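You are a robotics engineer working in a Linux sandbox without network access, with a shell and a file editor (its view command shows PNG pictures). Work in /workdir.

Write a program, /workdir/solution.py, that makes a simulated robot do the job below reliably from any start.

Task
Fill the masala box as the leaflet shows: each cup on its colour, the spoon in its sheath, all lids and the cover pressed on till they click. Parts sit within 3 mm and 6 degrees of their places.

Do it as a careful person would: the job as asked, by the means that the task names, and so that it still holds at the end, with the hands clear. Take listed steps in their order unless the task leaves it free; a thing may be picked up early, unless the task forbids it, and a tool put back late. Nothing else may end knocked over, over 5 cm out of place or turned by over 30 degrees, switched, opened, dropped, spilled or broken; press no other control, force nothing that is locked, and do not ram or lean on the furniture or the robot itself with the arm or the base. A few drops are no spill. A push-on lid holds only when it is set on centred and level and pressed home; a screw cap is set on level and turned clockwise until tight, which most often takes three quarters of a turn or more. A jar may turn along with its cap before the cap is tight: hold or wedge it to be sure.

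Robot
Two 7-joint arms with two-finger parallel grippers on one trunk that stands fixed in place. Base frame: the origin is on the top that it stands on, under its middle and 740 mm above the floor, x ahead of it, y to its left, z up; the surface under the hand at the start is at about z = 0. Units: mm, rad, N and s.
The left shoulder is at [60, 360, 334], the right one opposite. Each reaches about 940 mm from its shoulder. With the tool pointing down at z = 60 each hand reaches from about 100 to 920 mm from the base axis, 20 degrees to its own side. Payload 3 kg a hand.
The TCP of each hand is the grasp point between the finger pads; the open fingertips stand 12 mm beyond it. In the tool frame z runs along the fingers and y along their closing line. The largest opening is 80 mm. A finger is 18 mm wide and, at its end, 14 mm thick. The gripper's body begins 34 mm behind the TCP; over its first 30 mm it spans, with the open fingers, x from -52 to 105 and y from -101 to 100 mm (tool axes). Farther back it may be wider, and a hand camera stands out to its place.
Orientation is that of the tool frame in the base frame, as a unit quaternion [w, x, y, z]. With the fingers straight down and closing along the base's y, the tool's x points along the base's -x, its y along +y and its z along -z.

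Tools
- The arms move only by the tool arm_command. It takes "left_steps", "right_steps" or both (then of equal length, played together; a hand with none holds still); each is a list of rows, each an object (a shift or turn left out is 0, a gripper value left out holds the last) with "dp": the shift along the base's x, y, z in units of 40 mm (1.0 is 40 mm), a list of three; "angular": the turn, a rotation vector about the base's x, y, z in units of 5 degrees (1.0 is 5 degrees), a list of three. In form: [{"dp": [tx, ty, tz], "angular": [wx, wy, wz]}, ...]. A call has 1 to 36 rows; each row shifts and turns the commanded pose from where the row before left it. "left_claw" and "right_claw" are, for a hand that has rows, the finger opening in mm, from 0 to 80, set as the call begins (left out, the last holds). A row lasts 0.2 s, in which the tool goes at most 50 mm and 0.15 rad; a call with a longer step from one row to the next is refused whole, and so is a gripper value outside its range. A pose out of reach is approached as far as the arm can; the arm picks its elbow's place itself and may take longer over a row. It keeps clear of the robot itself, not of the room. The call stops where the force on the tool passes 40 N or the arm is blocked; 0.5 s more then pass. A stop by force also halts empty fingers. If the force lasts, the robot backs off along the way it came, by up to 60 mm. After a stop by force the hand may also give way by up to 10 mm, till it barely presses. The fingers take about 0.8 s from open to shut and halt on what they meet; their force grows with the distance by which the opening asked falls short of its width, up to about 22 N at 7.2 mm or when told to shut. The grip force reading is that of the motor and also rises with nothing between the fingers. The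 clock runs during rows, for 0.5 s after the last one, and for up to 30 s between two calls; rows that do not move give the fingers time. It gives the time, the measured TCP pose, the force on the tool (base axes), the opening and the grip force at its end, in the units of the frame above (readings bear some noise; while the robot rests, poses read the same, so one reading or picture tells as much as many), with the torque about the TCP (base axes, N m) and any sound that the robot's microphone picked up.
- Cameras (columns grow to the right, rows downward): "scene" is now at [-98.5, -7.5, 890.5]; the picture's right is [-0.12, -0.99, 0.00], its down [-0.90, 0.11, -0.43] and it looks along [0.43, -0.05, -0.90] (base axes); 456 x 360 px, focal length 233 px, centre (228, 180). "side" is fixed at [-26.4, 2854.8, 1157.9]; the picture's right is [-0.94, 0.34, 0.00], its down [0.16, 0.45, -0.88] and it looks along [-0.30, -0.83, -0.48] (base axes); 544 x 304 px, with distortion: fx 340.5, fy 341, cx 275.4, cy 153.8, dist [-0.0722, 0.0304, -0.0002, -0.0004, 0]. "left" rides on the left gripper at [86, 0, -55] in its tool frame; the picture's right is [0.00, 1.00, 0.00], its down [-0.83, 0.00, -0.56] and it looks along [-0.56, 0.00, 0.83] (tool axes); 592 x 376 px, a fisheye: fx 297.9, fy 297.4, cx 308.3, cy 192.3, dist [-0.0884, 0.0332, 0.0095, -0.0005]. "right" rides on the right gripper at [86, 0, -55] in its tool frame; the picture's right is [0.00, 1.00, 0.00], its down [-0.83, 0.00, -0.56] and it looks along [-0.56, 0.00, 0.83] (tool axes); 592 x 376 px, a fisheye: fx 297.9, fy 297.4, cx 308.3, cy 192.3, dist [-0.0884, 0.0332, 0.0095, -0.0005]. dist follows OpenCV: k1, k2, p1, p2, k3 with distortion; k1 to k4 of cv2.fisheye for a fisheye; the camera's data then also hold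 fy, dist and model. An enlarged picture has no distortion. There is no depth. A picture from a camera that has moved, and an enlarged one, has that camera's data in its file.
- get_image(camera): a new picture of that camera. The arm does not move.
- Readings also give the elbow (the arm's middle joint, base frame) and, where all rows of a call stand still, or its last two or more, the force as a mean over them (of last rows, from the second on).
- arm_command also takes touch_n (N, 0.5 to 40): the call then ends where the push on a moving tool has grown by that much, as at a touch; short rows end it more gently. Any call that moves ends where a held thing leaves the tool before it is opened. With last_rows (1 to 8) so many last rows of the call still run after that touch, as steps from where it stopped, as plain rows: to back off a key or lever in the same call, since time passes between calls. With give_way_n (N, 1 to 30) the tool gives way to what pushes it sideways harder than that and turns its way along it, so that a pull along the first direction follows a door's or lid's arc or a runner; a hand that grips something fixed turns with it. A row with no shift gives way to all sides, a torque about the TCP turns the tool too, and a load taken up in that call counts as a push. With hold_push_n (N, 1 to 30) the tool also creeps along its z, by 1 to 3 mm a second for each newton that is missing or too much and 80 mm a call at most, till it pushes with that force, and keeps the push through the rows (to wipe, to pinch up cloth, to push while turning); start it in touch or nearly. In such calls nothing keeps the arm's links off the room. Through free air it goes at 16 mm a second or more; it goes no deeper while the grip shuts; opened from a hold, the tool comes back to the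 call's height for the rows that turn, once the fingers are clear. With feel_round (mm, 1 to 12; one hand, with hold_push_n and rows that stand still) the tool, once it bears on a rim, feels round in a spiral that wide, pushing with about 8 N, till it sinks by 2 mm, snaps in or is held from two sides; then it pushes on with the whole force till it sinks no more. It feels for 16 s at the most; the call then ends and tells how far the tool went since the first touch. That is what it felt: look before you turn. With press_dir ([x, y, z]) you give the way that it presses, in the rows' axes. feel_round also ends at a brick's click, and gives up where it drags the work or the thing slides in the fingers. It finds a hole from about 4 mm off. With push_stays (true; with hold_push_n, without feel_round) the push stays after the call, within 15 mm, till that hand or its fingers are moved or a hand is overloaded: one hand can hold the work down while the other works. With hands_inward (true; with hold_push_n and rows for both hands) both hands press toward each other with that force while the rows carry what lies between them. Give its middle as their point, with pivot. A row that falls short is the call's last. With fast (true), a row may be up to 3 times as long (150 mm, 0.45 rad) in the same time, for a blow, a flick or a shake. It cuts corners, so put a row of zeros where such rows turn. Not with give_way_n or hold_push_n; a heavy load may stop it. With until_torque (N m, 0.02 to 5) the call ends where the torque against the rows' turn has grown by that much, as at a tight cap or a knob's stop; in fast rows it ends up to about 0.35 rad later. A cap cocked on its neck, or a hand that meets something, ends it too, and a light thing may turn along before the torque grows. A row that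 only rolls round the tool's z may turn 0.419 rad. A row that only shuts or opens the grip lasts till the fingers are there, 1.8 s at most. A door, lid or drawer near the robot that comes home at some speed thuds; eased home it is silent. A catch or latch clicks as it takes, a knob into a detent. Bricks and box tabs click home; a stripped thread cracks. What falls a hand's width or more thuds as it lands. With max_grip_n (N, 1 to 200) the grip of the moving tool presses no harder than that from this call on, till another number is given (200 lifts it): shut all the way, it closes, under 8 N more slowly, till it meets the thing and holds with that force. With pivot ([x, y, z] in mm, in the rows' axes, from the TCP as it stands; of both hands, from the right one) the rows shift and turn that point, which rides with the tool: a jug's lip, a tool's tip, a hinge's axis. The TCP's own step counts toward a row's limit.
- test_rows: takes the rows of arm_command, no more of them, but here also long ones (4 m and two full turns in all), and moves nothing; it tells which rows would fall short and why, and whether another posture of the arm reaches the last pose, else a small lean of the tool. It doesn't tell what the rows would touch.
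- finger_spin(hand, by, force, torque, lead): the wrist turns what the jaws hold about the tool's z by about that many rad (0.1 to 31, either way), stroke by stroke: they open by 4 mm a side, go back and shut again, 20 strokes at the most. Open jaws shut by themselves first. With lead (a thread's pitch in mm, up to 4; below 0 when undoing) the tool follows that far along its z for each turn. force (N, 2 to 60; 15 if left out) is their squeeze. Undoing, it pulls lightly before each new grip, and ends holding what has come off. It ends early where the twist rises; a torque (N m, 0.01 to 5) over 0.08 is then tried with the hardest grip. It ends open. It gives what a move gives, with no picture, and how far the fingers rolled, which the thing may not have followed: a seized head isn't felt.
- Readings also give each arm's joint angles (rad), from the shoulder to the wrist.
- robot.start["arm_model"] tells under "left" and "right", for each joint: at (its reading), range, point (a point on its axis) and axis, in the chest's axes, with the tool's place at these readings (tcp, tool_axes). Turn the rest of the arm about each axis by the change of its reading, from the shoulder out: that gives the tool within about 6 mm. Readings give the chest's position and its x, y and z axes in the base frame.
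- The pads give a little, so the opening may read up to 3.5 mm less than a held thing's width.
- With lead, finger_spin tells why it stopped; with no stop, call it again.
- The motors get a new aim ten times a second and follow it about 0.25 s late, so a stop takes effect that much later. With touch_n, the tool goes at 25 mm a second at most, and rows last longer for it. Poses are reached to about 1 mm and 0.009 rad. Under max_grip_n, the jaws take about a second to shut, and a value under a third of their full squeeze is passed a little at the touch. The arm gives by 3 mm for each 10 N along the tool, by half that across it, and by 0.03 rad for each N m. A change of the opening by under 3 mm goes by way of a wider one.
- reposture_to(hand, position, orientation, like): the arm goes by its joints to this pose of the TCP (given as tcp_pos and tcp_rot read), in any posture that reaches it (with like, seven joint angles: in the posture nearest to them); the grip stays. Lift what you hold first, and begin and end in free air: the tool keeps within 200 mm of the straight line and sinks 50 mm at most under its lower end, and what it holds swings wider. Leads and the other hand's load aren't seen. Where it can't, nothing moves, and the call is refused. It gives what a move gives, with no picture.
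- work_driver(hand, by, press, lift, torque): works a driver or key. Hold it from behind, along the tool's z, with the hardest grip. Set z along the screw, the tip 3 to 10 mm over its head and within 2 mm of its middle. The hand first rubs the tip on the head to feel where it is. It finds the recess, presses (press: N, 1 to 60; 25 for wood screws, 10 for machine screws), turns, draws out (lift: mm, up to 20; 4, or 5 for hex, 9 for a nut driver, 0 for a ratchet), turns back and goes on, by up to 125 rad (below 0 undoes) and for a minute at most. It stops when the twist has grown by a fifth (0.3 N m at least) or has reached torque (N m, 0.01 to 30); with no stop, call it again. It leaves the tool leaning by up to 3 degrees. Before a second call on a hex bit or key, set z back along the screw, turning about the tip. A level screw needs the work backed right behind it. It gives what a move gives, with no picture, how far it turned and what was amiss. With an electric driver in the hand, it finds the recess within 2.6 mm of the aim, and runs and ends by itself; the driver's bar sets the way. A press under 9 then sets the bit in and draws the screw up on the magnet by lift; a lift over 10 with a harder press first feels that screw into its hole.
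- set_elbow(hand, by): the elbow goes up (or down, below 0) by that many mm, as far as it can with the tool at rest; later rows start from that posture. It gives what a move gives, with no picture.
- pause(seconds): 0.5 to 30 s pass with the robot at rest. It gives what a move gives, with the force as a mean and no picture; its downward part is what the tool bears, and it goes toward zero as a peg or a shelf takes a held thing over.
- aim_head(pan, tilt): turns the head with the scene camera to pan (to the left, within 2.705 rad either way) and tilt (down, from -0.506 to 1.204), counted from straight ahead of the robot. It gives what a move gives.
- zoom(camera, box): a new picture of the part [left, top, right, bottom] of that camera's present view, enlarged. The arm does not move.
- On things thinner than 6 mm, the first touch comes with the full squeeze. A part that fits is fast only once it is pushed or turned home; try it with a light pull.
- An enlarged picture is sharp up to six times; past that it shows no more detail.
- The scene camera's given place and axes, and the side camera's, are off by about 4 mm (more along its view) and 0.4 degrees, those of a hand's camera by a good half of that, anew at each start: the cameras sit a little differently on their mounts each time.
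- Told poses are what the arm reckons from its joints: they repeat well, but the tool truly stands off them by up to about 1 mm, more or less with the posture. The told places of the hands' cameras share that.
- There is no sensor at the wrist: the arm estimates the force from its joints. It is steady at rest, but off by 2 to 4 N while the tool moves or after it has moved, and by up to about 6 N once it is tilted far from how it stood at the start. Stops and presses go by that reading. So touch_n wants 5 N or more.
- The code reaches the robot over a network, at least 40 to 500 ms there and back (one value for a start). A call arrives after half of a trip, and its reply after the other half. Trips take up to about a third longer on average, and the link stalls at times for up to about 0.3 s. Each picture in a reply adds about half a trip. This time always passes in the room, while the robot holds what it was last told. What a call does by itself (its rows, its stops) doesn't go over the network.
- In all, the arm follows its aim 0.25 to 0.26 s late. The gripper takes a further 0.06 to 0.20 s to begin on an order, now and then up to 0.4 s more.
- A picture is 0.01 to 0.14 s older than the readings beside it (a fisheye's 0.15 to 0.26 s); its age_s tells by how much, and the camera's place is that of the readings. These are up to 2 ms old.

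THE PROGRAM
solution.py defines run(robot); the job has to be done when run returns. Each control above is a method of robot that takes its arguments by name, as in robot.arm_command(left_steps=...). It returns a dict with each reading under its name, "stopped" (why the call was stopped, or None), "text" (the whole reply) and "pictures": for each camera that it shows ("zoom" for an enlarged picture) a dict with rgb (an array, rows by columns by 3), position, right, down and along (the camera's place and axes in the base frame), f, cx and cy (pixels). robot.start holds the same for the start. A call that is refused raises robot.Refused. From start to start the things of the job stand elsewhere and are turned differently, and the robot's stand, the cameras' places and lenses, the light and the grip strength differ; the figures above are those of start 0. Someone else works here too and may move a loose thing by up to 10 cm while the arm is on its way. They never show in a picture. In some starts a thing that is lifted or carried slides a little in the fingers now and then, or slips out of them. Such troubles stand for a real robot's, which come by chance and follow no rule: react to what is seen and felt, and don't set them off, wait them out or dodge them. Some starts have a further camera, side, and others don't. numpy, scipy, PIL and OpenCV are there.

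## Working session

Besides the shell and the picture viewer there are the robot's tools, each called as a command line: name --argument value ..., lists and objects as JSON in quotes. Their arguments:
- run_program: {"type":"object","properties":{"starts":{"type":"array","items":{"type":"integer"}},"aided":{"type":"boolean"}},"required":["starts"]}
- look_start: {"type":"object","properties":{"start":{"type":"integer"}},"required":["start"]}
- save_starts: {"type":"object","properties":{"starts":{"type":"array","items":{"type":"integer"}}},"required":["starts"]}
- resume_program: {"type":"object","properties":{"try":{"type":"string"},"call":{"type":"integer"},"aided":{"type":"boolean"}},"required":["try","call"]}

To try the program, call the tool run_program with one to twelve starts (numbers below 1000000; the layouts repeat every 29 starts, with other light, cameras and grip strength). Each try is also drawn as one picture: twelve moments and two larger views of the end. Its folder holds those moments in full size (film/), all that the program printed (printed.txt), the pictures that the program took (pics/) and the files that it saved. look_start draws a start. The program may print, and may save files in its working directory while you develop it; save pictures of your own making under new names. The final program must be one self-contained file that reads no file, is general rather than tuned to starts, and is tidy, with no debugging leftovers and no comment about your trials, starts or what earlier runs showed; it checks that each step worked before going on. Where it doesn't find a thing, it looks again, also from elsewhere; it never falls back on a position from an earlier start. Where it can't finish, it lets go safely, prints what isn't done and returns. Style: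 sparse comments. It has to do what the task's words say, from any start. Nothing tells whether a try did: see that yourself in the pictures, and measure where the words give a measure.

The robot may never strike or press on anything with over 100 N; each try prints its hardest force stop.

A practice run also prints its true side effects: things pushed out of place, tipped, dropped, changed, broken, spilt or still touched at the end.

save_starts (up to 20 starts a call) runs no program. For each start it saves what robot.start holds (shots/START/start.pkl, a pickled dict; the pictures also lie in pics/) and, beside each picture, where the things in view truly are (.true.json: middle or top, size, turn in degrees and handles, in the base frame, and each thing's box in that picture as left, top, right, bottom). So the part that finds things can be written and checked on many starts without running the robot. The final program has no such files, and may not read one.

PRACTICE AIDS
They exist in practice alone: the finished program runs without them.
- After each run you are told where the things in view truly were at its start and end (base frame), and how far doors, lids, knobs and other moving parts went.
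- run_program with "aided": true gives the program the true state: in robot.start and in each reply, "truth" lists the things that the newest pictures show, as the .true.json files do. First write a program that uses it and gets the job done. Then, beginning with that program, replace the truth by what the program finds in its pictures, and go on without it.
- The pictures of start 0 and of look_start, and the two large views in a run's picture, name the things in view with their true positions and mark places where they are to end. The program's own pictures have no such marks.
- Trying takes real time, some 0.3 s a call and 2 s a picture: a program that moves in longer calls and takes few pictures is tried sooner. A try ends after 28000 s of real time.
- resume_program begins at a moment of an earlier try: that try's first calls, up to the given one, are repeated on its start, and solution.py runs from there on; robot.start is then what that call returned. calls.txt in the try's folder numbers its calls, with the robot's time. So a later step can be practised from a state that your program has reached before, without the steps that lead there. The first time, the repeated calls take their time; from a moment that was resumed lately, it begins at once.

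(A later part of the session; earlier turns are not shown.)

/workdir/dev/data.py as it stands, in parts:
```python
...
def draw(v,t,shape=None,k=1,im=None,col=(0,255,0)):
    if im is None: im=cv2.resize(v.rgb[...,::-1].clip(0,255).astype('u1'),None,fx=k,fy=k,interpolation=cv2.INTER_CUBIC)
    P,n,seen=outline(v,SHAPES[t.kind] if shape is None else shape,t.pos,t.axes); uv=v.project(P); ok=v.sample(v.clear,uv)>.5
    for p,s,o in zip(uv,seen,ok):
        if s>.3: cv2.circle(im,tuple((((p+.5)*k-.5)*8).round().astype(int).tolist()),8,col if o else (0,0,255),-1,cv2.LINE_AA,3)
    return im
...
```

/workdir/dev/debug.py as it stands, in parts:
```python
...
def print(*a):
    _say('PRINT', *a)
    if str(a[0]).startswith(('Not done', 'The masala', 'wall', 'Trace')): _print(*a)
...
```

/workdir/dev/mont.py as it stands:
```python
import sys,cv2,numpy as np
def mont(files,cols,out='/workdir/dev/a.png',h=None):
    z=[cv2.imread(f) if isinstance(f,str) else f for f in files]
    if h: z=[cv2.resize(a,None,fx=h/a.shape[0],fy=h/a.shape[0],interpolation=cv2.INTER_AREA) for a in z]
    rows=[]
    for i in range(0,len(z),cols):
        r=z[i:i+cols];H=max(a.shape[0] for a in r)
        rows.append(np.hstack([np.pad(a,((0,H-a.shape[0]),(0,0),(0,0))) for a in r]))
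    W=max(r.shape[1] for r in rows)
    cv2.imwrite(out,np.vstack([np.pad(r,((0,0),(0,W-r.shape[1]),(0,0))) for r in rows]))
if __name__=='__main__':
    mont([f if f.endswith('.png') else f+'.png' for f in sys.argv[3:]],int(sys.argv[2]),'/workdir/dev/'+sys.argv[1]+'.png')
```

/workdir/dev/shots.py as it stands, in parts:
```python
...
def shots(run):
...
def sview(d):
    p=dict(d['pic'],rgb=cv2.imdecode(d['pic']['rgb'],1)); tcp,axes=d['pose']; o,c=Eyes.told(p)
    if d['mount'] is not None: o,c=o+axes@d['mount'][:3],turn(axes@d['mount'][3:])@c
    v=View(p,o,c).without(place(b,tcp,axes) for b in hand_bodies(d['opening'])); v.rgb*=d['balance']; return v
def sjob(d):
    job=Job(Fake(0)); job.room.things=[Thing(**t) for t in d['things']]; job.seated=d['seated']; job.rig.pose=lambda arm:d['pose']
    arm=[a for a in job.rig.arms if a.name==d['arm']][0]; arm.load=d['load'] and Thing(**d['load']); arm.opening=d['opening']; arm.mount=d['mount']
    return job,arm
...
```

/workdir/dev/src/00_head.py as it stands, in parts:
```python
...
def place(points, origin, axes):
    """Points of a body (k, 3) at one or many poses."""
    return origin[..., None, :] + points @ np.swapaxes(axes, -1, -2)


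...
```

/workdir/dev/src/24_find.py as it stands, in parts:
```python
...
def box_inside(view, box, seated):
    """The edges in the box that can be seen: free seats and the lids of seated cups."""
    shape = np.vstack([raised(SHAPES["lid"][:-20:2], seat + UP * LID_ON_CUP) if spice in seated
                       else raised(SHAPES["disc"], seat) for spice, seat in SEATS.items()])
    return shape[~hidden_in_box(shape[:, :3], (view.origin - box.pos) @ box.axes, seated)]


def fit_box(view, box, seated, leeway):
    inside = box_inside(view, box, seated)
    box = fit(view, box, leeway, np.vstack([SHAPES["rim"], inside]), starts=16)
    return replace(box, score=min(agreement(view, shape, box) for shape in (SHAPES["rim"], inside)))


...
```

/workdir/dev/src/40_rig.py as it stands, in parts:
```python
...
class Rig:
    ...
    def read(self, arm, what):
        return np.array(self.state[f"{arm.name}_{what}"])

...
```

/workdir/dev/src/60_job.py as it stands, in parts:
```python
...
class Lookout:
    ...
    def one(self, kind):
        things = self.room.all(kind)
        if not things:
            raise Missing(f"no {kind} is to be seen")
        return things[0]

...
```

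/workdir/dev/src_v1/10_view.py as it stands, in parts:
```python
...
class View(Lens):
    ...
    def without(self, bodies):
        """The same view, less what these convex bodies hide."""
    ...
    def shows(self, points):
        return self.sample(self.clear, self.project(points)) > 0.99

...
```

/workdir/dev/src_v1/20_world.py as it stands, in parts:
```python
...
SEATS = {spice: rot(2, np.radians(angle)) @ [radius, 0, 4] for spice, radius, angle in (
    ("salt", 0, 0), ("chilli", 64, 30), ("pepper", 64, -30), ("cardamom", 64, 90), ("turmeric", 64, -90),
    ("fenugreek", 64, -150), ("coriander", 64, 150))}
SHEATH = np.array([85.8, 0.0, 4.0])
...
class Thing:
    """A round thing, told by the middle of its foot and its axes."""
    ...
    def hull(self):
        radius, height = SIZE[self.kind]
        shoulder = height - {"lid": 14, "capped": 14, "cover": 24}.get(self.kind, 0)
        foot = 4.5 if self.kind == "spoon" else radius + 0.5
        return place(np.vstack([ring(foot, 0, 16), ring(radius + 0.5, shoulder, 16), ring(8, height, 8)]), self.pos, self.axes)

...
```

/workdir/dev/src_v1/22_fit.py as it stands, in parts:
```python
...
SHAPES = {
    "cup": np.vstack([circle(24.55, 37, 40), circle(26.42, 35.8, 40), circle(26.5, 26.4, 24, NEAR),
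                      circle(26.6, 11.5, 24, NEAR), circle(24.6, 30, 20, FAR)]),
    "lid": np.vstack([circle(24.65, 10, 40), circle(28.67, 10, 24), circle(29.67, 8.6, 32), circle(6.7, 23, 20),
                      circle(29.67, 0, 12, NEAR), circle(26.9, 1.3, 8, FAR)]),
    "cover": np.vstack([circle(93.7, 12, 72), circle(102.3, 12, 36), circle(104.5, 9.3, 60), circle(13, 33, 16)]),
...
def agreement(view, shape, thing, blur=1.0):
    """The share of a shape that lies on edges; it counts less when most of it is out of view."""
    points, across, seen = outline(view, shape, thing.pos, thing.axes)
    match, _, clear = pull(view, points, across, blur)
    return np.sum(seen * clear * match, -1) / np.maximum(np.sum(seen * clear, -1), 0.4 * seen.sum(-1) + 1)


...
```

```bash
cd /workdir; sed -n 231,470p dev/src/60_job.py; cat dev/debug.py dev/shots.py dev/ctx.sh; ls runs | tail -20
```

```text
    def hover(self, arm, berth, hold=None):
        """Goes over a berth and looks; gives the way in."""
        for _ in range(5):
            planned = self.rig.go(arm, berth.ways(hold or arm.load), berth.skip)
            if not self.sight(arm, berth):
                if berth.on.kind == "spot":
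                    raise NoWay("a place that was free is taken")
                (self.inspect if berth.on.kind == "cup" else self.search)(arm, berth.on)
                continue
            way = berth.way(hold or arm.load, planned.axes)
            if np.linalg.norm(way.end - planned.end) < 15 and np.abs(way.axes - planned.axes).max() < 0.25:
                if self.rig.hand_gap(way.end, way.axes, arm.opening, None, berth.skip)[0] > 0 and self.rig.reaches(arm, way):
                    return way
                self.rig.failed.append(way)
        raise Trouble(f"no way in to the {berth.on.kind} was found")

    def lower(self, arm, way, beyond):
        """Goes through the gate and on until it touches; tells how far short of the end that is."""
        axis = unit(way.gate - way.end)
        if self.rig.slide(arm, [(way.gate, 15)], way.axes):
            self.rig.failed.append(way)
            raise Trouble(f"the {arm.name} hand was stopped on its way in")
        self.rig.slide(arm, [(way.gate, 5), (way.end + 10 * axis, 5), (way.end - beyond * axis, 2)], way.axes, touch_n=TOUCH)
        return (self.rig.pose(arm)[0] - way.end) @ axis

    def rise(self, arm, way):
        self.rig.slide(arm, [(self.rig.pose(arm)[0] + way.gate - way.end, 10), (way.start, 20)])

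    def pick(self, arm, hold, thing):
        opening, width, force = GRIPS[thing.kind]
        if abs(arm.opening - opening) > 2:
            self.rig.grip(arm, opening)
        for _ in range(3):
            way = self.hover(arm, self.pick_berth(thing), hold)
            if self.lower(arm, way, 0) > 2.5:
                self.rig.failed.append(way)
            elif abs(self.rig.grip(arm, 0, force) - width) < 2.5:
                self.room.things.remove(thing)
                self.taken_from = replace(thing, kind="spot")
                arm.load = squared(thing.seen_from(*self.rig.pose(arm)))
                return self.rise(arm, way)
            else:
                self.rig.grip(arm, opening)
            self.rise(arm, way)
        raise Trouble(f"the {thing.kind} was missed")

    def release(self, arm, way):
        thing, arm.load = arm.load.carried(*self.rig.pose(arm)), None
        self.rig.grip(arm, GRIPS[thing.kind][1] + 10)
        self.rise(arm, way)
        return thing

    def put_down(self, arm):
        kind = arm.load.kind
        if kind == "spoon":
            holder = self.one("holder")
            berths = (Berth(replace(holder, axes=rot(2, yaw)), lift=32) for yaw in YAWS[np.argsort(np.abs(YAWS))])
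        elif kind == "cover":
            berths = [Berth(self.taken_from)]
        else:
            berths = (Berth(spot, lift=40, back=(-20, 0, -55)) for spot in self.free_spots(SIZE[kind][0] + 3))
        for berth in islice((berth for berth in berths if self.effort(arm, arm.load, berth) < 8), 6):
            try:
                way = self.hover(arm, berth)
            except NoWay:
                continue
            if self.lower(arm, way, BOARD_TOP + 2) < BOARD_TOP + 3:
                return self.room.things.append(self.release(arm, way))
            self.rise(arm, way)
        raise NoWay(f"there is no place to put the {kind} down")

    def fetch(self, things, onward):
        """Picks up one of the things in a hold that suits what follows, by way of a free spot if need be."""
        kind = things[0].kind
        for _ in range(3):
            arm, hold, thing = self.choose(things, onward)
            if arm:
                self.pick(arm, hold, thing)
                return arm
            self.shift(things)
            things = self.room.all(kind)[-1:]
        raise NoWay(f"the {kind} cannot be taken to its place")

    def shift(self, things):
        """Moves one of the things to a place that is easier to reach."""
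        for leans in ((0,), (0.17, -0.17)) if things[0].kind in SMALL else ():
            arm, hold, thing = self.choose(things, lambda arm, hold: 0, leans)
            if arm:
                self.pick(arm, hold, thing)
                return self.put_down(arm)
        raise NoWay(f"the {things[0].kind} is out of reach")

    def heard_click(self):
        return any(line.startswith("heard") and ("snap" in line or "click" in line)
                   for line in self.rig.state["text"].split("\n"))

    def press_on(self, arm, berth, force):
        """Sets the held lid or cover on and presses till it clicks."""
        for _ in range(3):
            way = self.hover(arm, berth)
            short = self.lower(arm, way, 4)
            if not self.heard_click() and self.rig.state["stopped"] and short < 5:
                self.rig.stay(arm, 8, hold_push_n=force, press_dir=(-berth.on.axis).tolist())
            if self.heard_click():
                return way
            self.rise(arm, way)
            if berth.on.kind == "cup":
                self.inspect(arm, berth.on)
        raise Trouble(f"the {arm.load.kind} did not click")

    def set_in(self, arm, berth):
        """Lowers the load into its seat or sheath and lets go."""
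        for _ in range(4):
            way = self.hover(arm, berth)
            short = self.lower(arm, way, 1.5)
            if 2.5 < short < (8 if arm.load.kind == "capped" else 21):
                self.rig.stay(arm, 3, hold_push_n=6, feel_round=3, press_dir=[0, 0, -1])
                short = self.rig.pose(arm)[0][2] - way.end[2]
            if short < 2.5:
                return self.release(arm, way)
            self.rise(arm, way)
        raise Trouble(f"the {arm.load.kind} did not go into its place")

    def leave(self, arm, thing, berth):
        """Makes sure that what was let go is in its place."""
        if not self.sits(arm, thing, berth):
            self.room.things.append(thing)
            raise Trouble(f"the {thing.kind} does not sit in its place")

    def clear_hands(self):
        for arm in self.rig.arms:
            tcp, axes = self.rig.pose(arm)
            if arm.load is None and arm.opening < 20:
                self.rig.grip(arm, 26)
            if tcp[2] < 140:
                self.rig.slide(arm, [(tcp + 25 * UP, 10), (np.r_[tcp[:2], 150], 20)])
            if arm.load:
                self.put_down(arm)

    def let_go(self):
        """Sets whatever is still held down right where it is."""
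        for arm in self.rig.arms:
            if arm.load:
                tcp, axes = self.rig.pose(arm)
                end = tcp - arm.load.carried(tcp, axes).pos[2] * UP
                way = Approach(axes, tcp, end + 90 * UP, end)
                self.lower(arm, way, 2)
                self.release(arm, way)


# ---------------------------------------------------------------- the job

class Job(Handler):
    def prepare(self):
        for arm in self.rig.arms:
            if arm.mount is None:
                self.calibrate(arm)

    def stow_spoon(self):
        berth = Berth(self.one("box"), SHEATH, 32)
        arm = self.fetch([self.one("spoon")], partial(self.effort, berth=berth))
        self.leave(arm, self.set_in(arm, berth), berth)
        self.stowed = True

    def fill(self, spice):
        seat = Berth(self.one("box"), SEATS[spice], 82, (-28, 0, -25), (-20, 35))
        arm = None if spice in self.capped else self.cap(spice, seat)
        arm = arm or self.fetch([self.cup(spice)], partial(self.effort, berth=seat))
        self.leave(arm, self.set_in(arm, seat), seat)
        self.seated.append(spice)

    def cap(self, spice, seat):
        """Presses a lid on the cup; gives the arm if it can go on to the seat with the same hold."""
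        def berth():
            return Berth(self.cup(spice), LID_ON_CUP * UP, back=(-8, 0, -70), pitches=(-5, 55))

        def onward(arm, hold):
            effort = self.effort(arm, hold, berth())
            as_cup = replace(hold, kind="capped", pos=hold.at(-LID_ON_CUP))
            return effort + (effort < np.inf and min(self.effort(arm, as_cup, seat), 4))

        self.one("lid")
        self.inspect(self.rig.handiest(slant_outlooks(self.cup(spice))), self.cup(spice))
        if all(self.effort(arm, hold, berth()) == np.inf for hold, _ in holds("lid") for arm in self.rig.arms):
            self.shift([self.cup(spice)])
        arm = self.fetch(self.room.all("lid"), onward)
        way = self.press_on(arm, berth(), 12)
        self.capped.append(spice)
        self.room.things.remove(self.cup(spice))
        arm.load = replace(arm.load, kind="capped", pos=arm.load.at(-LID_ON_CUP), spice=spice)
        self.rise(arm, way)
        if self.effort(arm, arm.load, seat) < 6:
            return arm
        self.put_down(arm)

    def close(self):
        berth = Berth(self.one("box"), COVER_ON_BOX * UP, 30, (0, 0, -60), (-5, 20))
        arm = self.fetch([self.one("cover")], partial(self.effort, berth=berth))
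        self.leave(arm, self.release(arm, self.press_on(arm, berth, 18)), berth)

    def attempt(self, name, step):
        """Runs a step, again and again after clearing the hands and looking anew."""
        missing = 0
        for tries in range(7):
            try:
                if tries:
                    self.clear_hands()
                if not self.surveyed:
                    self.survey()
                step()
                return True
            except Trouble as trouble:
                print(f"{name}: {trouble}")
                self.surveyed &= not isinstance(trouble, Lost) and tries == 0
                missing += isinstance(trouble, Missing)
                if missing > 1:
                    break
        return False

    def finish(self):
        for move in (self.clear_hands, self.let_go, *(partial(self.rig.park, arm) for arm in self.rig.arms)):
            try:
                move()
            except Trouble as trouble:
                print(f"while clearing the hands: {trouble}")


def run(robot):
    job = Job(robot)
    steps = [("cameras checked", job.prepare), ("spoon in its sheath", job.stow_spoon),
             *((f"{spice} cup capped and seated", partial(job.fill, spice)) for spice in SEATS),
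             ("cover pressed on", job.close)]
    while steps and job.attempt(*steps[0]):
        steps.pop(0)
    job.finish()
    print("Not done: " + "; ".join(name for name, _ in steps) if steps else "The masala box is filled and closed.")


# ================= dev only
import pickle as _pk, time as _tm, traceback as _tb
np.set_printoptions(precision=1, suppress=True, linewidth=200)
_LOG = dict(truth={}, n=0, shots=[], t0=_tm.time(), depth=0)
_NAMES = {'box': 'masala box', 'lid': 'cup lid', 'spoon': 'spice spoon', 'cover': 'window cover'}
def _true(t):
    T = _LOG.get('last') or []
    name = _NAMES.get(t.kind, f'{t.spice} cup')
    h = 18.5 if t.kind == 'capped' else SIZE[t.kind][1] / 2
    c = [u for u in T if u['name'] == name]
    if not c: return ''
    u = min(c, key=lambda u: np.linalg.norm(t.at(h) - u['centre']))
    return f" err {t.at(h) - u['centre']} tilt {u['tilt']}" + (f" yaw {u['yaw'] + 90}" if t.kind in ('box', 'spoon') else '')
def _d(x):
    if isinstance(x, Thing): return f"<{x.kind}{' ' + x.spice if x.spice else ''} {x.pos} t{np.degrees(x.tilt):.1f}" + (f" y{np.degrees(np.arctan2(x.axes[1, 0], x.axes[0, 0])):.1f}" if x.kind in ('box', 'spoon') else '') + f" s{x.score:.2f}>"
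    if isinstance(x, Arm): return x.name
    if isinstance(x, Berth): return 'B' + _d(x.on)
    if isinstance(x, Approach): return f"way {x.end} lean {np.degrees(between(x.axes[:, 2], -UP)):.0f} yaw {np.degrees(np.arctan2(-x.axes[1, 0], -x.axes[0, 0])):.0f}"
    if isinstance(x, (tuple, list)): return '(' + ', '.join(map(_d, x[:4])) + ')'
    if isinstance(x, (float, np.floating)): return f'{x:.1f}'
    if isinstance(x, (str, int, bool, np.bool_)) or x is None: return str(x)
    return '.'
_print = print
def _say(*a):
    with open('log.txt', 'a') as fh: _print(f"[{_LOG['n']:3d} {_LOG.get('t', 0):3.0f}]" + '  ' * _LOG['depth'], *a, file=fh)
def print(*a):
    _say('PRINT', *a)
    if str(a[0]).startswith(('Not done', 'The masala', 'wall', 'Trace')): _print(*a)
class _Spy:
    def __init__(s, r): s.r, s.start, s.Refused = r, r.start, r.Refused
    def __getattr__(s, k):
        def f(**a):
            out = getattr(s.r, k)(**a)
            _LOG['n'] += 1; _LOG['t'] = out.get('time', _LOG.get('t'))
            if a.get('feel_round') or a.get('hold_push_n'): _say('!', {q: v for q, v in a.items() if 'steps' not in q}, [l[:200] for l in out['text'].split('\n') if not l.startswith(('left', 'right', 'chest', 'head', 'time', 'truth'))], [out[h[:-5] + 'tcp_pos'] for h in a if 'steps' in h])
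            if out.get('truth') and out.get('pictures'): _LOG['last'] = out['truth']
            odd = [l for l in out['text'].split('\n') if l.startswith('heard') or 'reach' in l and 'every row is in' not in l]
            if out.get('stopped') or odd: _say('!', k, (out.get('stopped') or '').replace('the force on the tool changed by as much as was asked', 'TOUCH')[:(46 if 'changed by as' in (out.get('stopped') or '') else 250)], [o[:160] for o in odd])
            return out
        return f
def _wrap(cls, name, pre=False, post=True):
    f = getattr(cls, name)
    def g(self, *a, **k):
        if pre: _say(name, _d(a))
        _LOG['depth'] += pre
        try: out = f(self, *a, **k)
        finally: _LOG['depth'] -= pre
        if post: _say(name, '->', _d(out), post(self, out, *a) if callable(post) else '')
        return out
    setattr(cls, name, g)
for _n in ('pick', 'put_down', 'search', 'press_on', 'set_in', 'fill', 'clear_hands', 'shift'): _wrap(Job, _n, True, False)
_wrap(Job, 'survey', True, lambda s, o: ''.join('\n        ' + _d(t) for t in s.room.things) + f' {s.room.right_wall} {s.room.back_wall} {np.array(s.room.leaflet)}')
_wrap(Job, 'calibrate', False, lambda s, o, arm: f'{arm.name} {arm.mount[:3]} {np.degrees(arm.mount[3:]) * 10}')
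_wrap(Job, 'measure', False, lambda s, o, v, b: _true(o) if o else '')
_wrap(Job, 'measure_load', False, lambda s, o, arm, v: f'{arm.load.pos} ax {np.degrees(arm.load.axis[:2])} s{arm.load.score:.2f}' + _true(arm.load.carried(*s.rig.pose(arm))))
_wrap(Job, 'lower', False, lambda s, o, arm, way, *b: f"{_d(way)} off {s.rig.pose(arm)[0] - way.end} F {s.rig.read(arm, 'wrist_force')}")
_wrap(Job, 'choose', False, lambda s, o, *a: f'pitch {np.degrees(np.arctan2(o[1].axis[0], -o[1].axis[2])):.0f}' if o[0] else '')
_wrap(Rig, 'grip', False)
_wrap(Job, 'sits', False, lambda s, o, arm, t, b: f'{_d(t)} off {t.pos - b.foot}' + _true(t) + ' box' + _true(b.on))
_wrap(Job, 'inspect', False, lambda s, o, arm, t: f'{arm.name} {_d(t)}' + _true(t))
_call = Rig.call
def _call2(self, arm, control, **k):
    try: return _call(self, arm, control, **k)
    except NoWay as e:
        _say('REFUSED', arm.name, e, self.joints(arm).round(2).tolist(), np.round(k.get('like', 0), 2).tolist(), self.pose(arm)[0], np.array(k.get('position', 0))); raise
    except Lost as e:
        _say('SLIP', arm.name, control, self.pose(arm)[0]); raise
Rig.call = _call2
_reaches = Rig.reaches
def _reaches2(self, arm, way):
    ok = _reaches(self, arm, way)
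    if not ok: _say('UNREACHED', arm.name, _d(way), self.joints(arm).round(2).tolist())
    return ok
Rig.reaches = _reaches2
def _keep(f):
    def g(self, arm, picture):
        v = f(self, arm, picture)
        if _KEEP:
            pic = dict(picture, rgb=cv2.imencode('.png', picture['rgb'])[1])
            with open('shots.pkl', 'ab') as fh:
                _pk.dump(dict(n=_LOG['n'], arm=arm.name, pic=pic, pose=self.rig.pose(arm), opening=arm.opening, mount=arm.mount, balance=self.balance[arm], load=arm.load and vars(arm.load), truth=_LOG.get('last'),
                              things=[vars(t).copy() for t in self.rig.room.things], seated=list(_LOG['job'].seated)), fh)
        return v
    return g
_KEEP = True
Eyes.view = _keep(Eyes.view)
_init = Job.__init__
def _init2(self, robot): _init(self, robot); _LOG['job'] = self
Job.__init__ = _init2
_run = run
def run(robot):
    try: _run(_Spy(robot))
    except Exception: print(_tb.format_exc())
    print('wall %.0f cpu %.0f calls %d' % (_tm.time() - _LOG['t0'], _tm.process_time(), _LOG['n']))
exec(open('/workdir/dev/data.py').read())
def shots(run):
    run=sorted(_g.glob(f'/workdir/runs/{run}*'),key=len)[0] if not run.startswith('/') else run
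    out={}
    with open(run+'/shots.pkl','rb') as f:
        while True:
            try: d=pickle.load(f)
            except EOFError: break
            out[d['n']]=d
    return out
def sview(d):
    p=dict(d['pic'],rgb=cv2.imdecode(d['pic']['rgb'],1)); tcp,axes=d['pose']; o,c=Eyes.told(p)
    if d['mount'] is not None: o,c=o+axes@d['mount'][:3],turn(axes@d['mount'][3:])@c
    v=View(p,o,c).without(place(b,tcp,axes) for b in hand_bodies(d['opening'])); v.rgb*=d['balance']; return v
def sjob(d):
    job=Job(Fake(0)); job.room.things=[Thing(**t) for t in d['things']]; job.seated=d['seated']; job.rig.pose=lambda arm:d['pose']
    arm=[a for a in job.rig.arms if a.name==d['arm']][0]; arm.load=d['load'] and Thing(**d['load']); arm.opening=d['opening']; arm.mount=d['mount']
    return job,arm
def bgr(v): return np.ascontiguousarray(v.rgb[...,::-1].clip(0,255).astype('u1'))
#!/bin/bash
# ctx.sh pattern before runs...
p=$1; b=$2; shift; shift
for r in "$@"; do echo "== $r"; grep -v "^        <" runs/$r/log.txt | grep -m${M:-1} -B$b -A${A:-0} -E "$p" | cut -c1-${W:-190} | sed -e 's/  */ /g' -e 's/<lid \[[^>]*t1[0-9][0-9][^>]*>, //'; done
014_start15
014_start2
014_start22
014_start27
014_start3
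014_start4
014_start7
014_start9
015_start1
015_start10
015_start12
015_start13
015_start14
015_start2
015_start27
015_start3
015_start5
015_start6
015_start8
015_start9
```

```bash
cd /workdir; for r in runs/015_*; do echo "== $r: $(ls $r | tr '\n' ' ')"; tail -3 $r/printed.txt 2>/dev/null | cut -c1-300; tail -2 $r/log.txt 2>/dev/null| cut -c1-200; done; du -sh runs; df -h /workdir | tail -1; cat dev/data.py
```

```text
== runs/015_start1: calls.txt film film.png log.txt pics printed.txt shots.pkl solution.py 
Not done: spoon in its sheath; salt cup capped and seated; chilli cup capped and seated; pepper cup capped and seated; cardamom cup capped and seated; turmeric cup capped and seated; fenugreek cup capped and seated; coriander cup capped and seated; cover pressed on
wall 2560 cpu 223 calls 678
[678 1118] PRINT Not done: spoon in its sheath; salt cup capped and seated; chilli cup capped and seated; pepper cup capped and seated; cardamom cup capped and seated; turmeric cup capped and seated; 
[678 1118] PRINT wall 2560 cpu 223 calls 678
== runs/015_start10: log.txt pics printed.txt shots.pkl solution.py 
[  0   0] survey ()
== runs/015_start12: calls.txt film film.png log.txt pics printed.txt shots.pkl solution.py 
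Not done: salt cup capped and seated; chilli cup capped and seated; pepper cup capped and seated; cardamom cup capped and seated; turmeric cup capped and seated; fenugreek cup capped and seated; coriander cup capped and seated; cover pressed on
wall 2170 cpu 231 calls 447
[447 859] PRINT Not done: salt cup capped and seated; chilli cup capped and seated; pepper cup capped and seated; cardamom cup capped and seated; turmeric cup capped and seated; fenugreek cup capped a
[447 859] PRINT wall 2170 cpu 231 calls 447
== runs/015_start13: calls.txt film film.png log.txt pics printed.txt shots.pkl solution.py 
[  0   0] survey ()
== runs/015_start14: log.txt pics printed.txt shots.pkl solution.py 
[  0   0] survey ()
== runs/015_start2: calls.txt film film.png log.txt pics printed.txt shots.pkl solution.py 
[  0   0] survey ()
== runs/015_start27: log.txt pics printed.txt shots.pkl solution.py 
[  0   0] survey ()
== runs/015_start3: log.txt pics printed.txt shots.pkl solution.py 
[  0   0] survey ()
== runs/015_start5: calls.txt film film.png log.txt pics printed.txt shots.pkl solution.py 
Not done: salt cup capped and seated; chilli cup capped and seated; pepper cup capped and seated; cardamom cup capped and seated; turmeric cup capped and seated; fenugreek cup capped and seated; coriander cup capped and seated; cover pressed on
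wall 2182 cpu 234 calls 458
[458 862] PRINT Not done: salt cup capped and seated; chilli cup capped and seated; pepper cup capped and seated; cardamom cup capped and seated; turmeric cup capped and seated; fenugreek cup capped a
[458 862] PRINT wall 2182 cpu 234 calls 458
== runs/015_start6: log.txt pics printed.txt shots.pkl solution.py 
[  0   0] survey ()
== runs/015_start8: log.txt pics printed.txt shots.pkl solution.py 
[  0   0] survey ()
== runs/015_start9: calls.txt film film.png log.txt pics printed.txt shots.pkl solution.py 
Not done: salt cup capped and seated; chilli cup capped and seated; pepper cup capped and seated; cardamom cup capped and seated; turmeric cup capped and seated; fenugreek cup capped and seated; coriander cup capped and seated; cover pressed on
wall 2069 cpu 217 calls 420
[420 776] PRINT Not done: salt cup capped and seated; chilli cup capped and seated; pepper cup capped and seated; cardamom cup capped and seated; turmeric cup capped and seated; fenugreek cup capped a
[420 776] PRINT wall 2069 cpu 217 calls 420
2.5G	runs
/dev/vda        252G  5.2G   76G   7% /
exec(open('/workdir/dev/core.py').read())
RUNS=sorted(_g.glob('/workdir/runs/01[12]_start*'))
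def dset(r): return pickle.load(open(r+'/data.pkl','rb'))
def mkview(d):
    p=d['pic']; v=View(p,np.array(p['position']),np.array([p['right'],p['down'],p['along']]).T).without([place(b,*d['pose']) for b in hand_bodies(d['opening'])])
    if v.fisheye is not None:
        c=np.median(v.colour(place(np.array([(11,s*(d['opening']/2+y),z) for s in (1,-1) for y in np.linspace(13,20,5) for z in np.linspace(-16,-24,5)],float),*d['pose'])),0); v.rgb*=c.mean()/c
    return v
def full_truth(D):
    seen={}
    for T in [d['truth'] for d in D]+[all_truth(D[0]['layout'])]:
        for t in T or []:
            if not any(u['name']==t['name'] and np.linalg.norm(np.subtract(u['centre'],t['centre']))<8 for u in seen.values()): seen[len(seen)]=t
    return list(seen.values())
sys.path.insert(0,'/workdir/dev')
from mont import mont
def draw(v,t,shape=None,k=1,im=None,col=(0,255,0)):
    if im is None: im=cv2.resize(v.rgb[...,::-1].clip(0,255).astype('u1'),None,fx=k,fy=k,interpolation=cv2.INTER_CUBIC)
    P,n,seen=outline(v,SHAPES[t.kind] if shape is None else shape,t.pos,t.axes); uv=v.project(P); ok=v.sample(v.clear,uv)>.5
    for p,s,o in zip(uv,seen,ok):
        if s>.3: cv2.circle(im,tuple((((p+.5)*k-.5)*8).round().astype(int).tolist()),8,col if o else (0,0,255),-1,cv2.LINE_AA,3)
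    return im
def crop(im,c,h):
    c=np.round(c).astype(int); return np.pad(im,((h,h),(h,h),(0,0)))[max(c[1],0):max(c[1],0)+2*h,max(c[0],0):max(c[0],0)+2*h]
```

```bash
cd /workdir; dmesg 2>/dev/null | grep -i -E "oom|killed" | tail -8; cat dev/core.py; cat runs/015_start9/log.txt | cut -c1-200 | sed -n 1,60p; tail -5 runs/015_start2/calls.txt | cut -c1-200
```

```text
import glob as _g, pickle, time, os, sys
for _f in sorted(_g.glob('/workdir/dev/src/*.py')): exec(compile(open(_f).read(),_f,'exec'))
np.set_printoptions(precision=2,suppress=True,linewidth=160)
def truth_things(T):
    out=[]
    for t in T:
        k={'masala box':'box','cup lid':'lid','spice spoon':'spoon','window cover':'cover'}.get(t['name'],'cup' if t['name'].endswith(' cup') else None)
        if k: out.append(Thing(k,np.array(t['centre'])-[0,0,SIZE[k][1]/2],axes=rot(2,np.radians(t['yaw']+90)),spice=t['name'].split()[0] if k=='cup' else None))
    return out
def all_truth(s):
    import json
    seen={}
    for f in _g.glob(f'/workdir/shots/{s%29}/pics/*.true.json'):
        for t in json.load(open(f))['things']: seen[(t['name'],tuple(t['centre']))]=t
    return list(seen.values())
OFFS={s:0 for s in (0,7,11,20,23)}; OFFS.update({s:-200 for s in (2,6,10,14,15,18,22,24,25)}); OFFS[27]=-150
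def truth_room(s):
    o=OFFS.get(s%29,-100); dx=-50 if s%29==27 else 0
    return Room(truth_things(all_truth(s)),800+dx,-720+o,(545+dx,-255+o,165+o))
class Fake:
    Refused=RuntimeError
    def __init__(s,n): s.start=pickle.load(open(f'/workdir/shots/{n}/start.pkl','rb'))
def which_start(robot):
    p=np.array(robot.start['left_tcp_pos'])
    box=[t for t in robot.start['truth'] if t['name']=='salt cup'][0]['centre']
    return min(range(29),key=lambda s:np.linalg.norm(np.array([t for t in all_truth(s) if t['name']=='salt cup'][0]['centre'])-box))
def extra(s): return [l for l in s['text'].split('\n') if not l.startswith(('left_','right_','chest','head','time','left j','right j'))]
def park(rig,arm):
    p=np.array([380,560,380.]) if arm.name=='left' else np.array([390,-470,400.])
    rig.travel(arm,rig.postures(arm,[Approach(tool_down(0),p,p)],nearness=0)[0][2])
def keep(name,r,cam,rig=None):
    p=r['pictures'][cam]
    cv2.imwrite(name+'.png',p['rgb'][...,::-1])
    pickle.dump(dict(pic=p,truth=r.get('truth'),state=rig and {k:v for k,v in rig.state.items() if k!='pictures'}),open(name+'.pkl','wb'))
    return p
[  0   0] survey ()
[ 66 144] survey -> None 
        <box [ 381.6 -128.2   -4.9] t0.0 y2.3 s0.76>
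        <cover [ 444.2 -550.3    8.7] t7.6 s0.79>
        <cup fenugreek [189.6  37.3   0.2] t0.0 s0.80>
        <cup turmeric [409.9  54.8  11.9] t0.0 s0.80>
        <cup cardamom [437.1 257.6  12.3] t0.0 s0.74>
        <cup chilli [573.3 293.    0.3] t0.0 s0.76>
        <cup salt [503.8  72.3   4.4] t7.9 s0.65>
        <cup coriander [574.6 204.6   0.4] t0.0 s0.73>
        <cup pepper [488.5 154.9  11.9] t0.0 s0.63>
        <lid [ 208.1 -462.1    6. ] t20.4 s0.81>
        <lid [ 218.9 -272.2   -0.1] t12.1 s0.74>
        <lid [323.9  49.2  11.7] t0.0 s0.72>
        <lid [207.1 137.6   7.7] t16.9 s0.71>
        <lid [346.2 355.6  -0.5] t0.0 s0.60>
        <lid [173.4 287.9  -0.4] t0.0 s0.60>
        <lid [ 168.8 -543.5   -0.5] t0.0 s0.63>
        <holder [253.3  44.4  12. ] t0.0 s0.64>
        <spoon [253.3  44.4  12. ] t0.0 y0.0 s0.64> -790.0 745.0 [ 555. -290.  155.]
[ 78 169] calibrate -> None left [ 2.5 -0.9  1.7] [ 0.1 -3.4  0.2]
[ 90 192] calibrate -> None right [-0.7  0.2 -2.8] [-2.6 -2.6 -0. ]
[ 90 192] choose -> (right, <spoon [ 4.3  0.  53.1] t170.0 y180.0 s0.00>, <spoon [253.3  44.4  12. ] t0.0 y0.0 s0.64>) pitch -10
[ 90 192] pick (right, <spoon [ 4.3  0.  53.1] t170.0 y180.0 s0.00>, <spoon [253.3  44.4  12. ] t0.0 y0.0 s0.64>)
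[ 91 195]   grip -> 28.5 
[ 96 204]   measure -> <spoon [251.9  45.4  12.2] t0.3 y0.5 s0.48>  err [-0.2  0.5  0.2] tilt 0 yaw 0.0
[ 99 210]   lower -> 0.2 way [246.7  45.5  65.2] lean 10 yaw 1 off [ 0.5 -0.1  0.2] F [-1.4 -0.1 -0.5]
[100 212]   grip -> 16.3 
[101 214] set_in (right, B<box [ 381.9 -123.6    0. ] t0.0 y2.3 s0.76>)
[105 218]   measure_load -> None [ 3.4  0.3 53.6] ax [-9.2 -0.1] s0.67 err [ 0.7  0.3 -0.3] tilt 0 yaw 2.0
[105 218]   measure -> <box [ 381.8 -124.    -0.5] t0.0 y2.3 s0.72>  err [ 0.8 -0.  -0.5] tilt 0 yaw 2.0
[108 224]   lower -> 0.2 way [ 462.3 -121.1   56.9] lean 9 yaw 2 off [0.1 0.7 0.2] F [-2.3 -1.1  3.2]
[109 226]   grip -> 26.3 
[112 230] sits -> True <spoon [ 468.4 -119.6    3.8] t2.5 y3.6 s0.67> off [0.5 0.8 0.1] err [ 1.2  0.8 -0.3] tilt 0 yaw 2.0 box err [ 1.1  0.  -0.3] tilt 0 yaw 2.0
[112 230] fill (salt)
[116 238]   inspect -> None left <cup salt [503.5  69.7  12.5] t0.0 s0.69> err [-0.5  0.7 -0. ] tilt 0
[116 238]   choose -> (right, <lid [-6.8  0.  25.5] t165.0 s0.00>, <lid [346.2 355.6  -0.5] t0.0 s0.60>) pitch 15
[116 238]   pick (right, <lid [-6.8  0.  25.5] t165.0 s0.00>, <lid [346.2 355.6  -0.5] t0.0 s0.60>)
[117 245]     grip -> 30.0 
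[123 256]     measure -> <lid [345.  355.4  -0.5] t0.0 s0.72>  err [-0.   0.4 -0.5] tilt 0
[126 263]     lower -> -0.2 way [345.  355.4  25.9] lean 15 yaw -10 off [ 0.1 -0.5 -0.2] F [-0.7  0.  -0.7]
[127 264]     grip -> 12.6 
[128 266]   press_on (right, B<cup salt [503.5  69.7  12.5] t0.0 s0.69>, 12)
[132 271]     measure_load -> None [-6.4 -0.1 24.6] ax [15.3 -0.2] s0.69 err [-0.5  0.1 -0.3] tilt 0
[132 271]     measure -> <cup salt [504.1  69.5  12.4] t0.0 s0.69>  err [ 0.1  0.5 -0.1] tilt 0
[135 277]     ! arm_command stopped in row 11 (right hand): TOUCH; the com ['heard: snap']
[135 277]     lower -> -0.1 way [504.4  69.8  67.9] lean 15 yaw 10 off [-0.3 -0.1 -0.1] F [-2.2 -1.   1.2]
[136 279]   set_in (right, B<box [ 382.1 -124.    -0.3] t0.0 y2.3 s0.76>)
[140 284]     measure_load -> None [-14.5   0.   53.1] ax [15.4  0.3] s0.72 err [-0.   0.2  0.3] tilt 0
[140 284]     measure -> <box [ 381.8 -123.7    0.1] t0.0 y2.3 s0.76>  err [0.8 0.3 0.1] tilt 0 yaw 2.0
[143 291]     ! arm_command stopped in row 22 (right hand): TOUCH; the com []
[143 291]     lower -> 0.6 way [ 382.2 -123.8   59.2] lean 16 yaw 32 off [-0.6 -0.5  0.6] F [-1.8  0.2  1.2]
[144 293]     grip -> 22.6 
[147 298]   sits -> False <capped salt [ 381.9 -124.2    3.1] t1.1 s0.72> off [ 0.2 -0.5 -1. ] err [ 0.7  0.5 -1.4] tilt 0 box err [0.8 0.3 0.1] tilt 0 yaw 2.0
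[147 298] PRINT salt cup capped and seated: the capped does not sit in its place
[147 298] clear_hands ()
[147 298] fill (salt)
[147 298]   choose -> (None, None, None) 
[147 298]   shift ((<capped salt [ 381.9 -124.2    3.1] t1.1 s0.72>))
[147 298]     choose -> (left, <capped [ 0.   0.  54.5] t180.0 s0.00>, <capped salt [ 381.9 -124.2    3.1] t1.1 s0.72>) pitch 0
37 38.5 s reposture_to
38 40.7 s reposture_to
39 42.7 s reposture_to
40 43.8 s pause
41 44.0 s get_image
```

```bash
cd /workdir; cat > dev/t31.py <<'E'
exec(open('/workdir/dev/shots.py').read())
ims=[]
for run,n,kind,off in (('015_start9',147,'capped',SEATS['salt']),('015_start5',163,'capped',SEATS['salt']),('015_start12',153,'capped',SEATS['salt']),('015_start1',113,'spoon',SHEATH)):
    S=shots(run); d=S[n]; v=sview(d); job,arm=sjob(d); box=job.one('box')
    th=Thing(kind,box.pos+box.axes@off,box.axes)
    w=v.without([th.hull()])
    b=fit_box(w,box,d['seated'],[8,8,.5,0,0,.15])
    ins=box_inside(w,b,d['seated'])
    print(run,v.rgb.shape,b.pos,b.score,'rim',agreement(w,SHAPES['rim'],b),'inside',agreement(w,ins,b), w.shows(place(SHAPES['rim'][:,:3],b.pos,b.axes)).mean(), w.shows(place(ins[:,:3],b.pos,b.axes)).mean())
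    im=draw(w,b,np.vstack([SHAPES['rim'],ins])); ims.append(cv2.resize(im,(500,500)))
cv2.imwrite('dev/a.png',np.vstack([np.hstack(ims[:2]),np.hstack(ims[2:])]))
E
python dev/t31.py; grep -c . runs/015_start2/calls.txt; cat runs/015_start2/printed.txt; ls runs/015_start2/pics | wc -l; ls runs/015_start10/pics | wc -l;  ls runs/015_start6/pics | wc -l
```

```text
015_start9 (592, 592, 3) [ 381.7  -124.18    0.68] 0.052708103690816244 rim 0.052708103690816244 inside 0.8029261956527814 0.046296296296296294 0.8214285714285714
015_start5 (592, 592, 3) [ 406.36 -165.99    0.08] 0.1676508875623552 rim 0.1676508875623552 inside 0.7176650845044712 0.12962962962962962 0.7738095238095238
015_start12 (592, 592, 3) [ 400.38 -172.28    0.59] 0.0 rim 0.0 inside 0.8001630194974176 0.0 0.8273809523809523
015_start1 (592, 592, 3) [ 399.5  -150.     -0.08] 0.2686327388253666 rim 0.2686327388253666 inside 0.6627730986695 0.25925925925925924 0.4642857142857143
41
60
50
44
```

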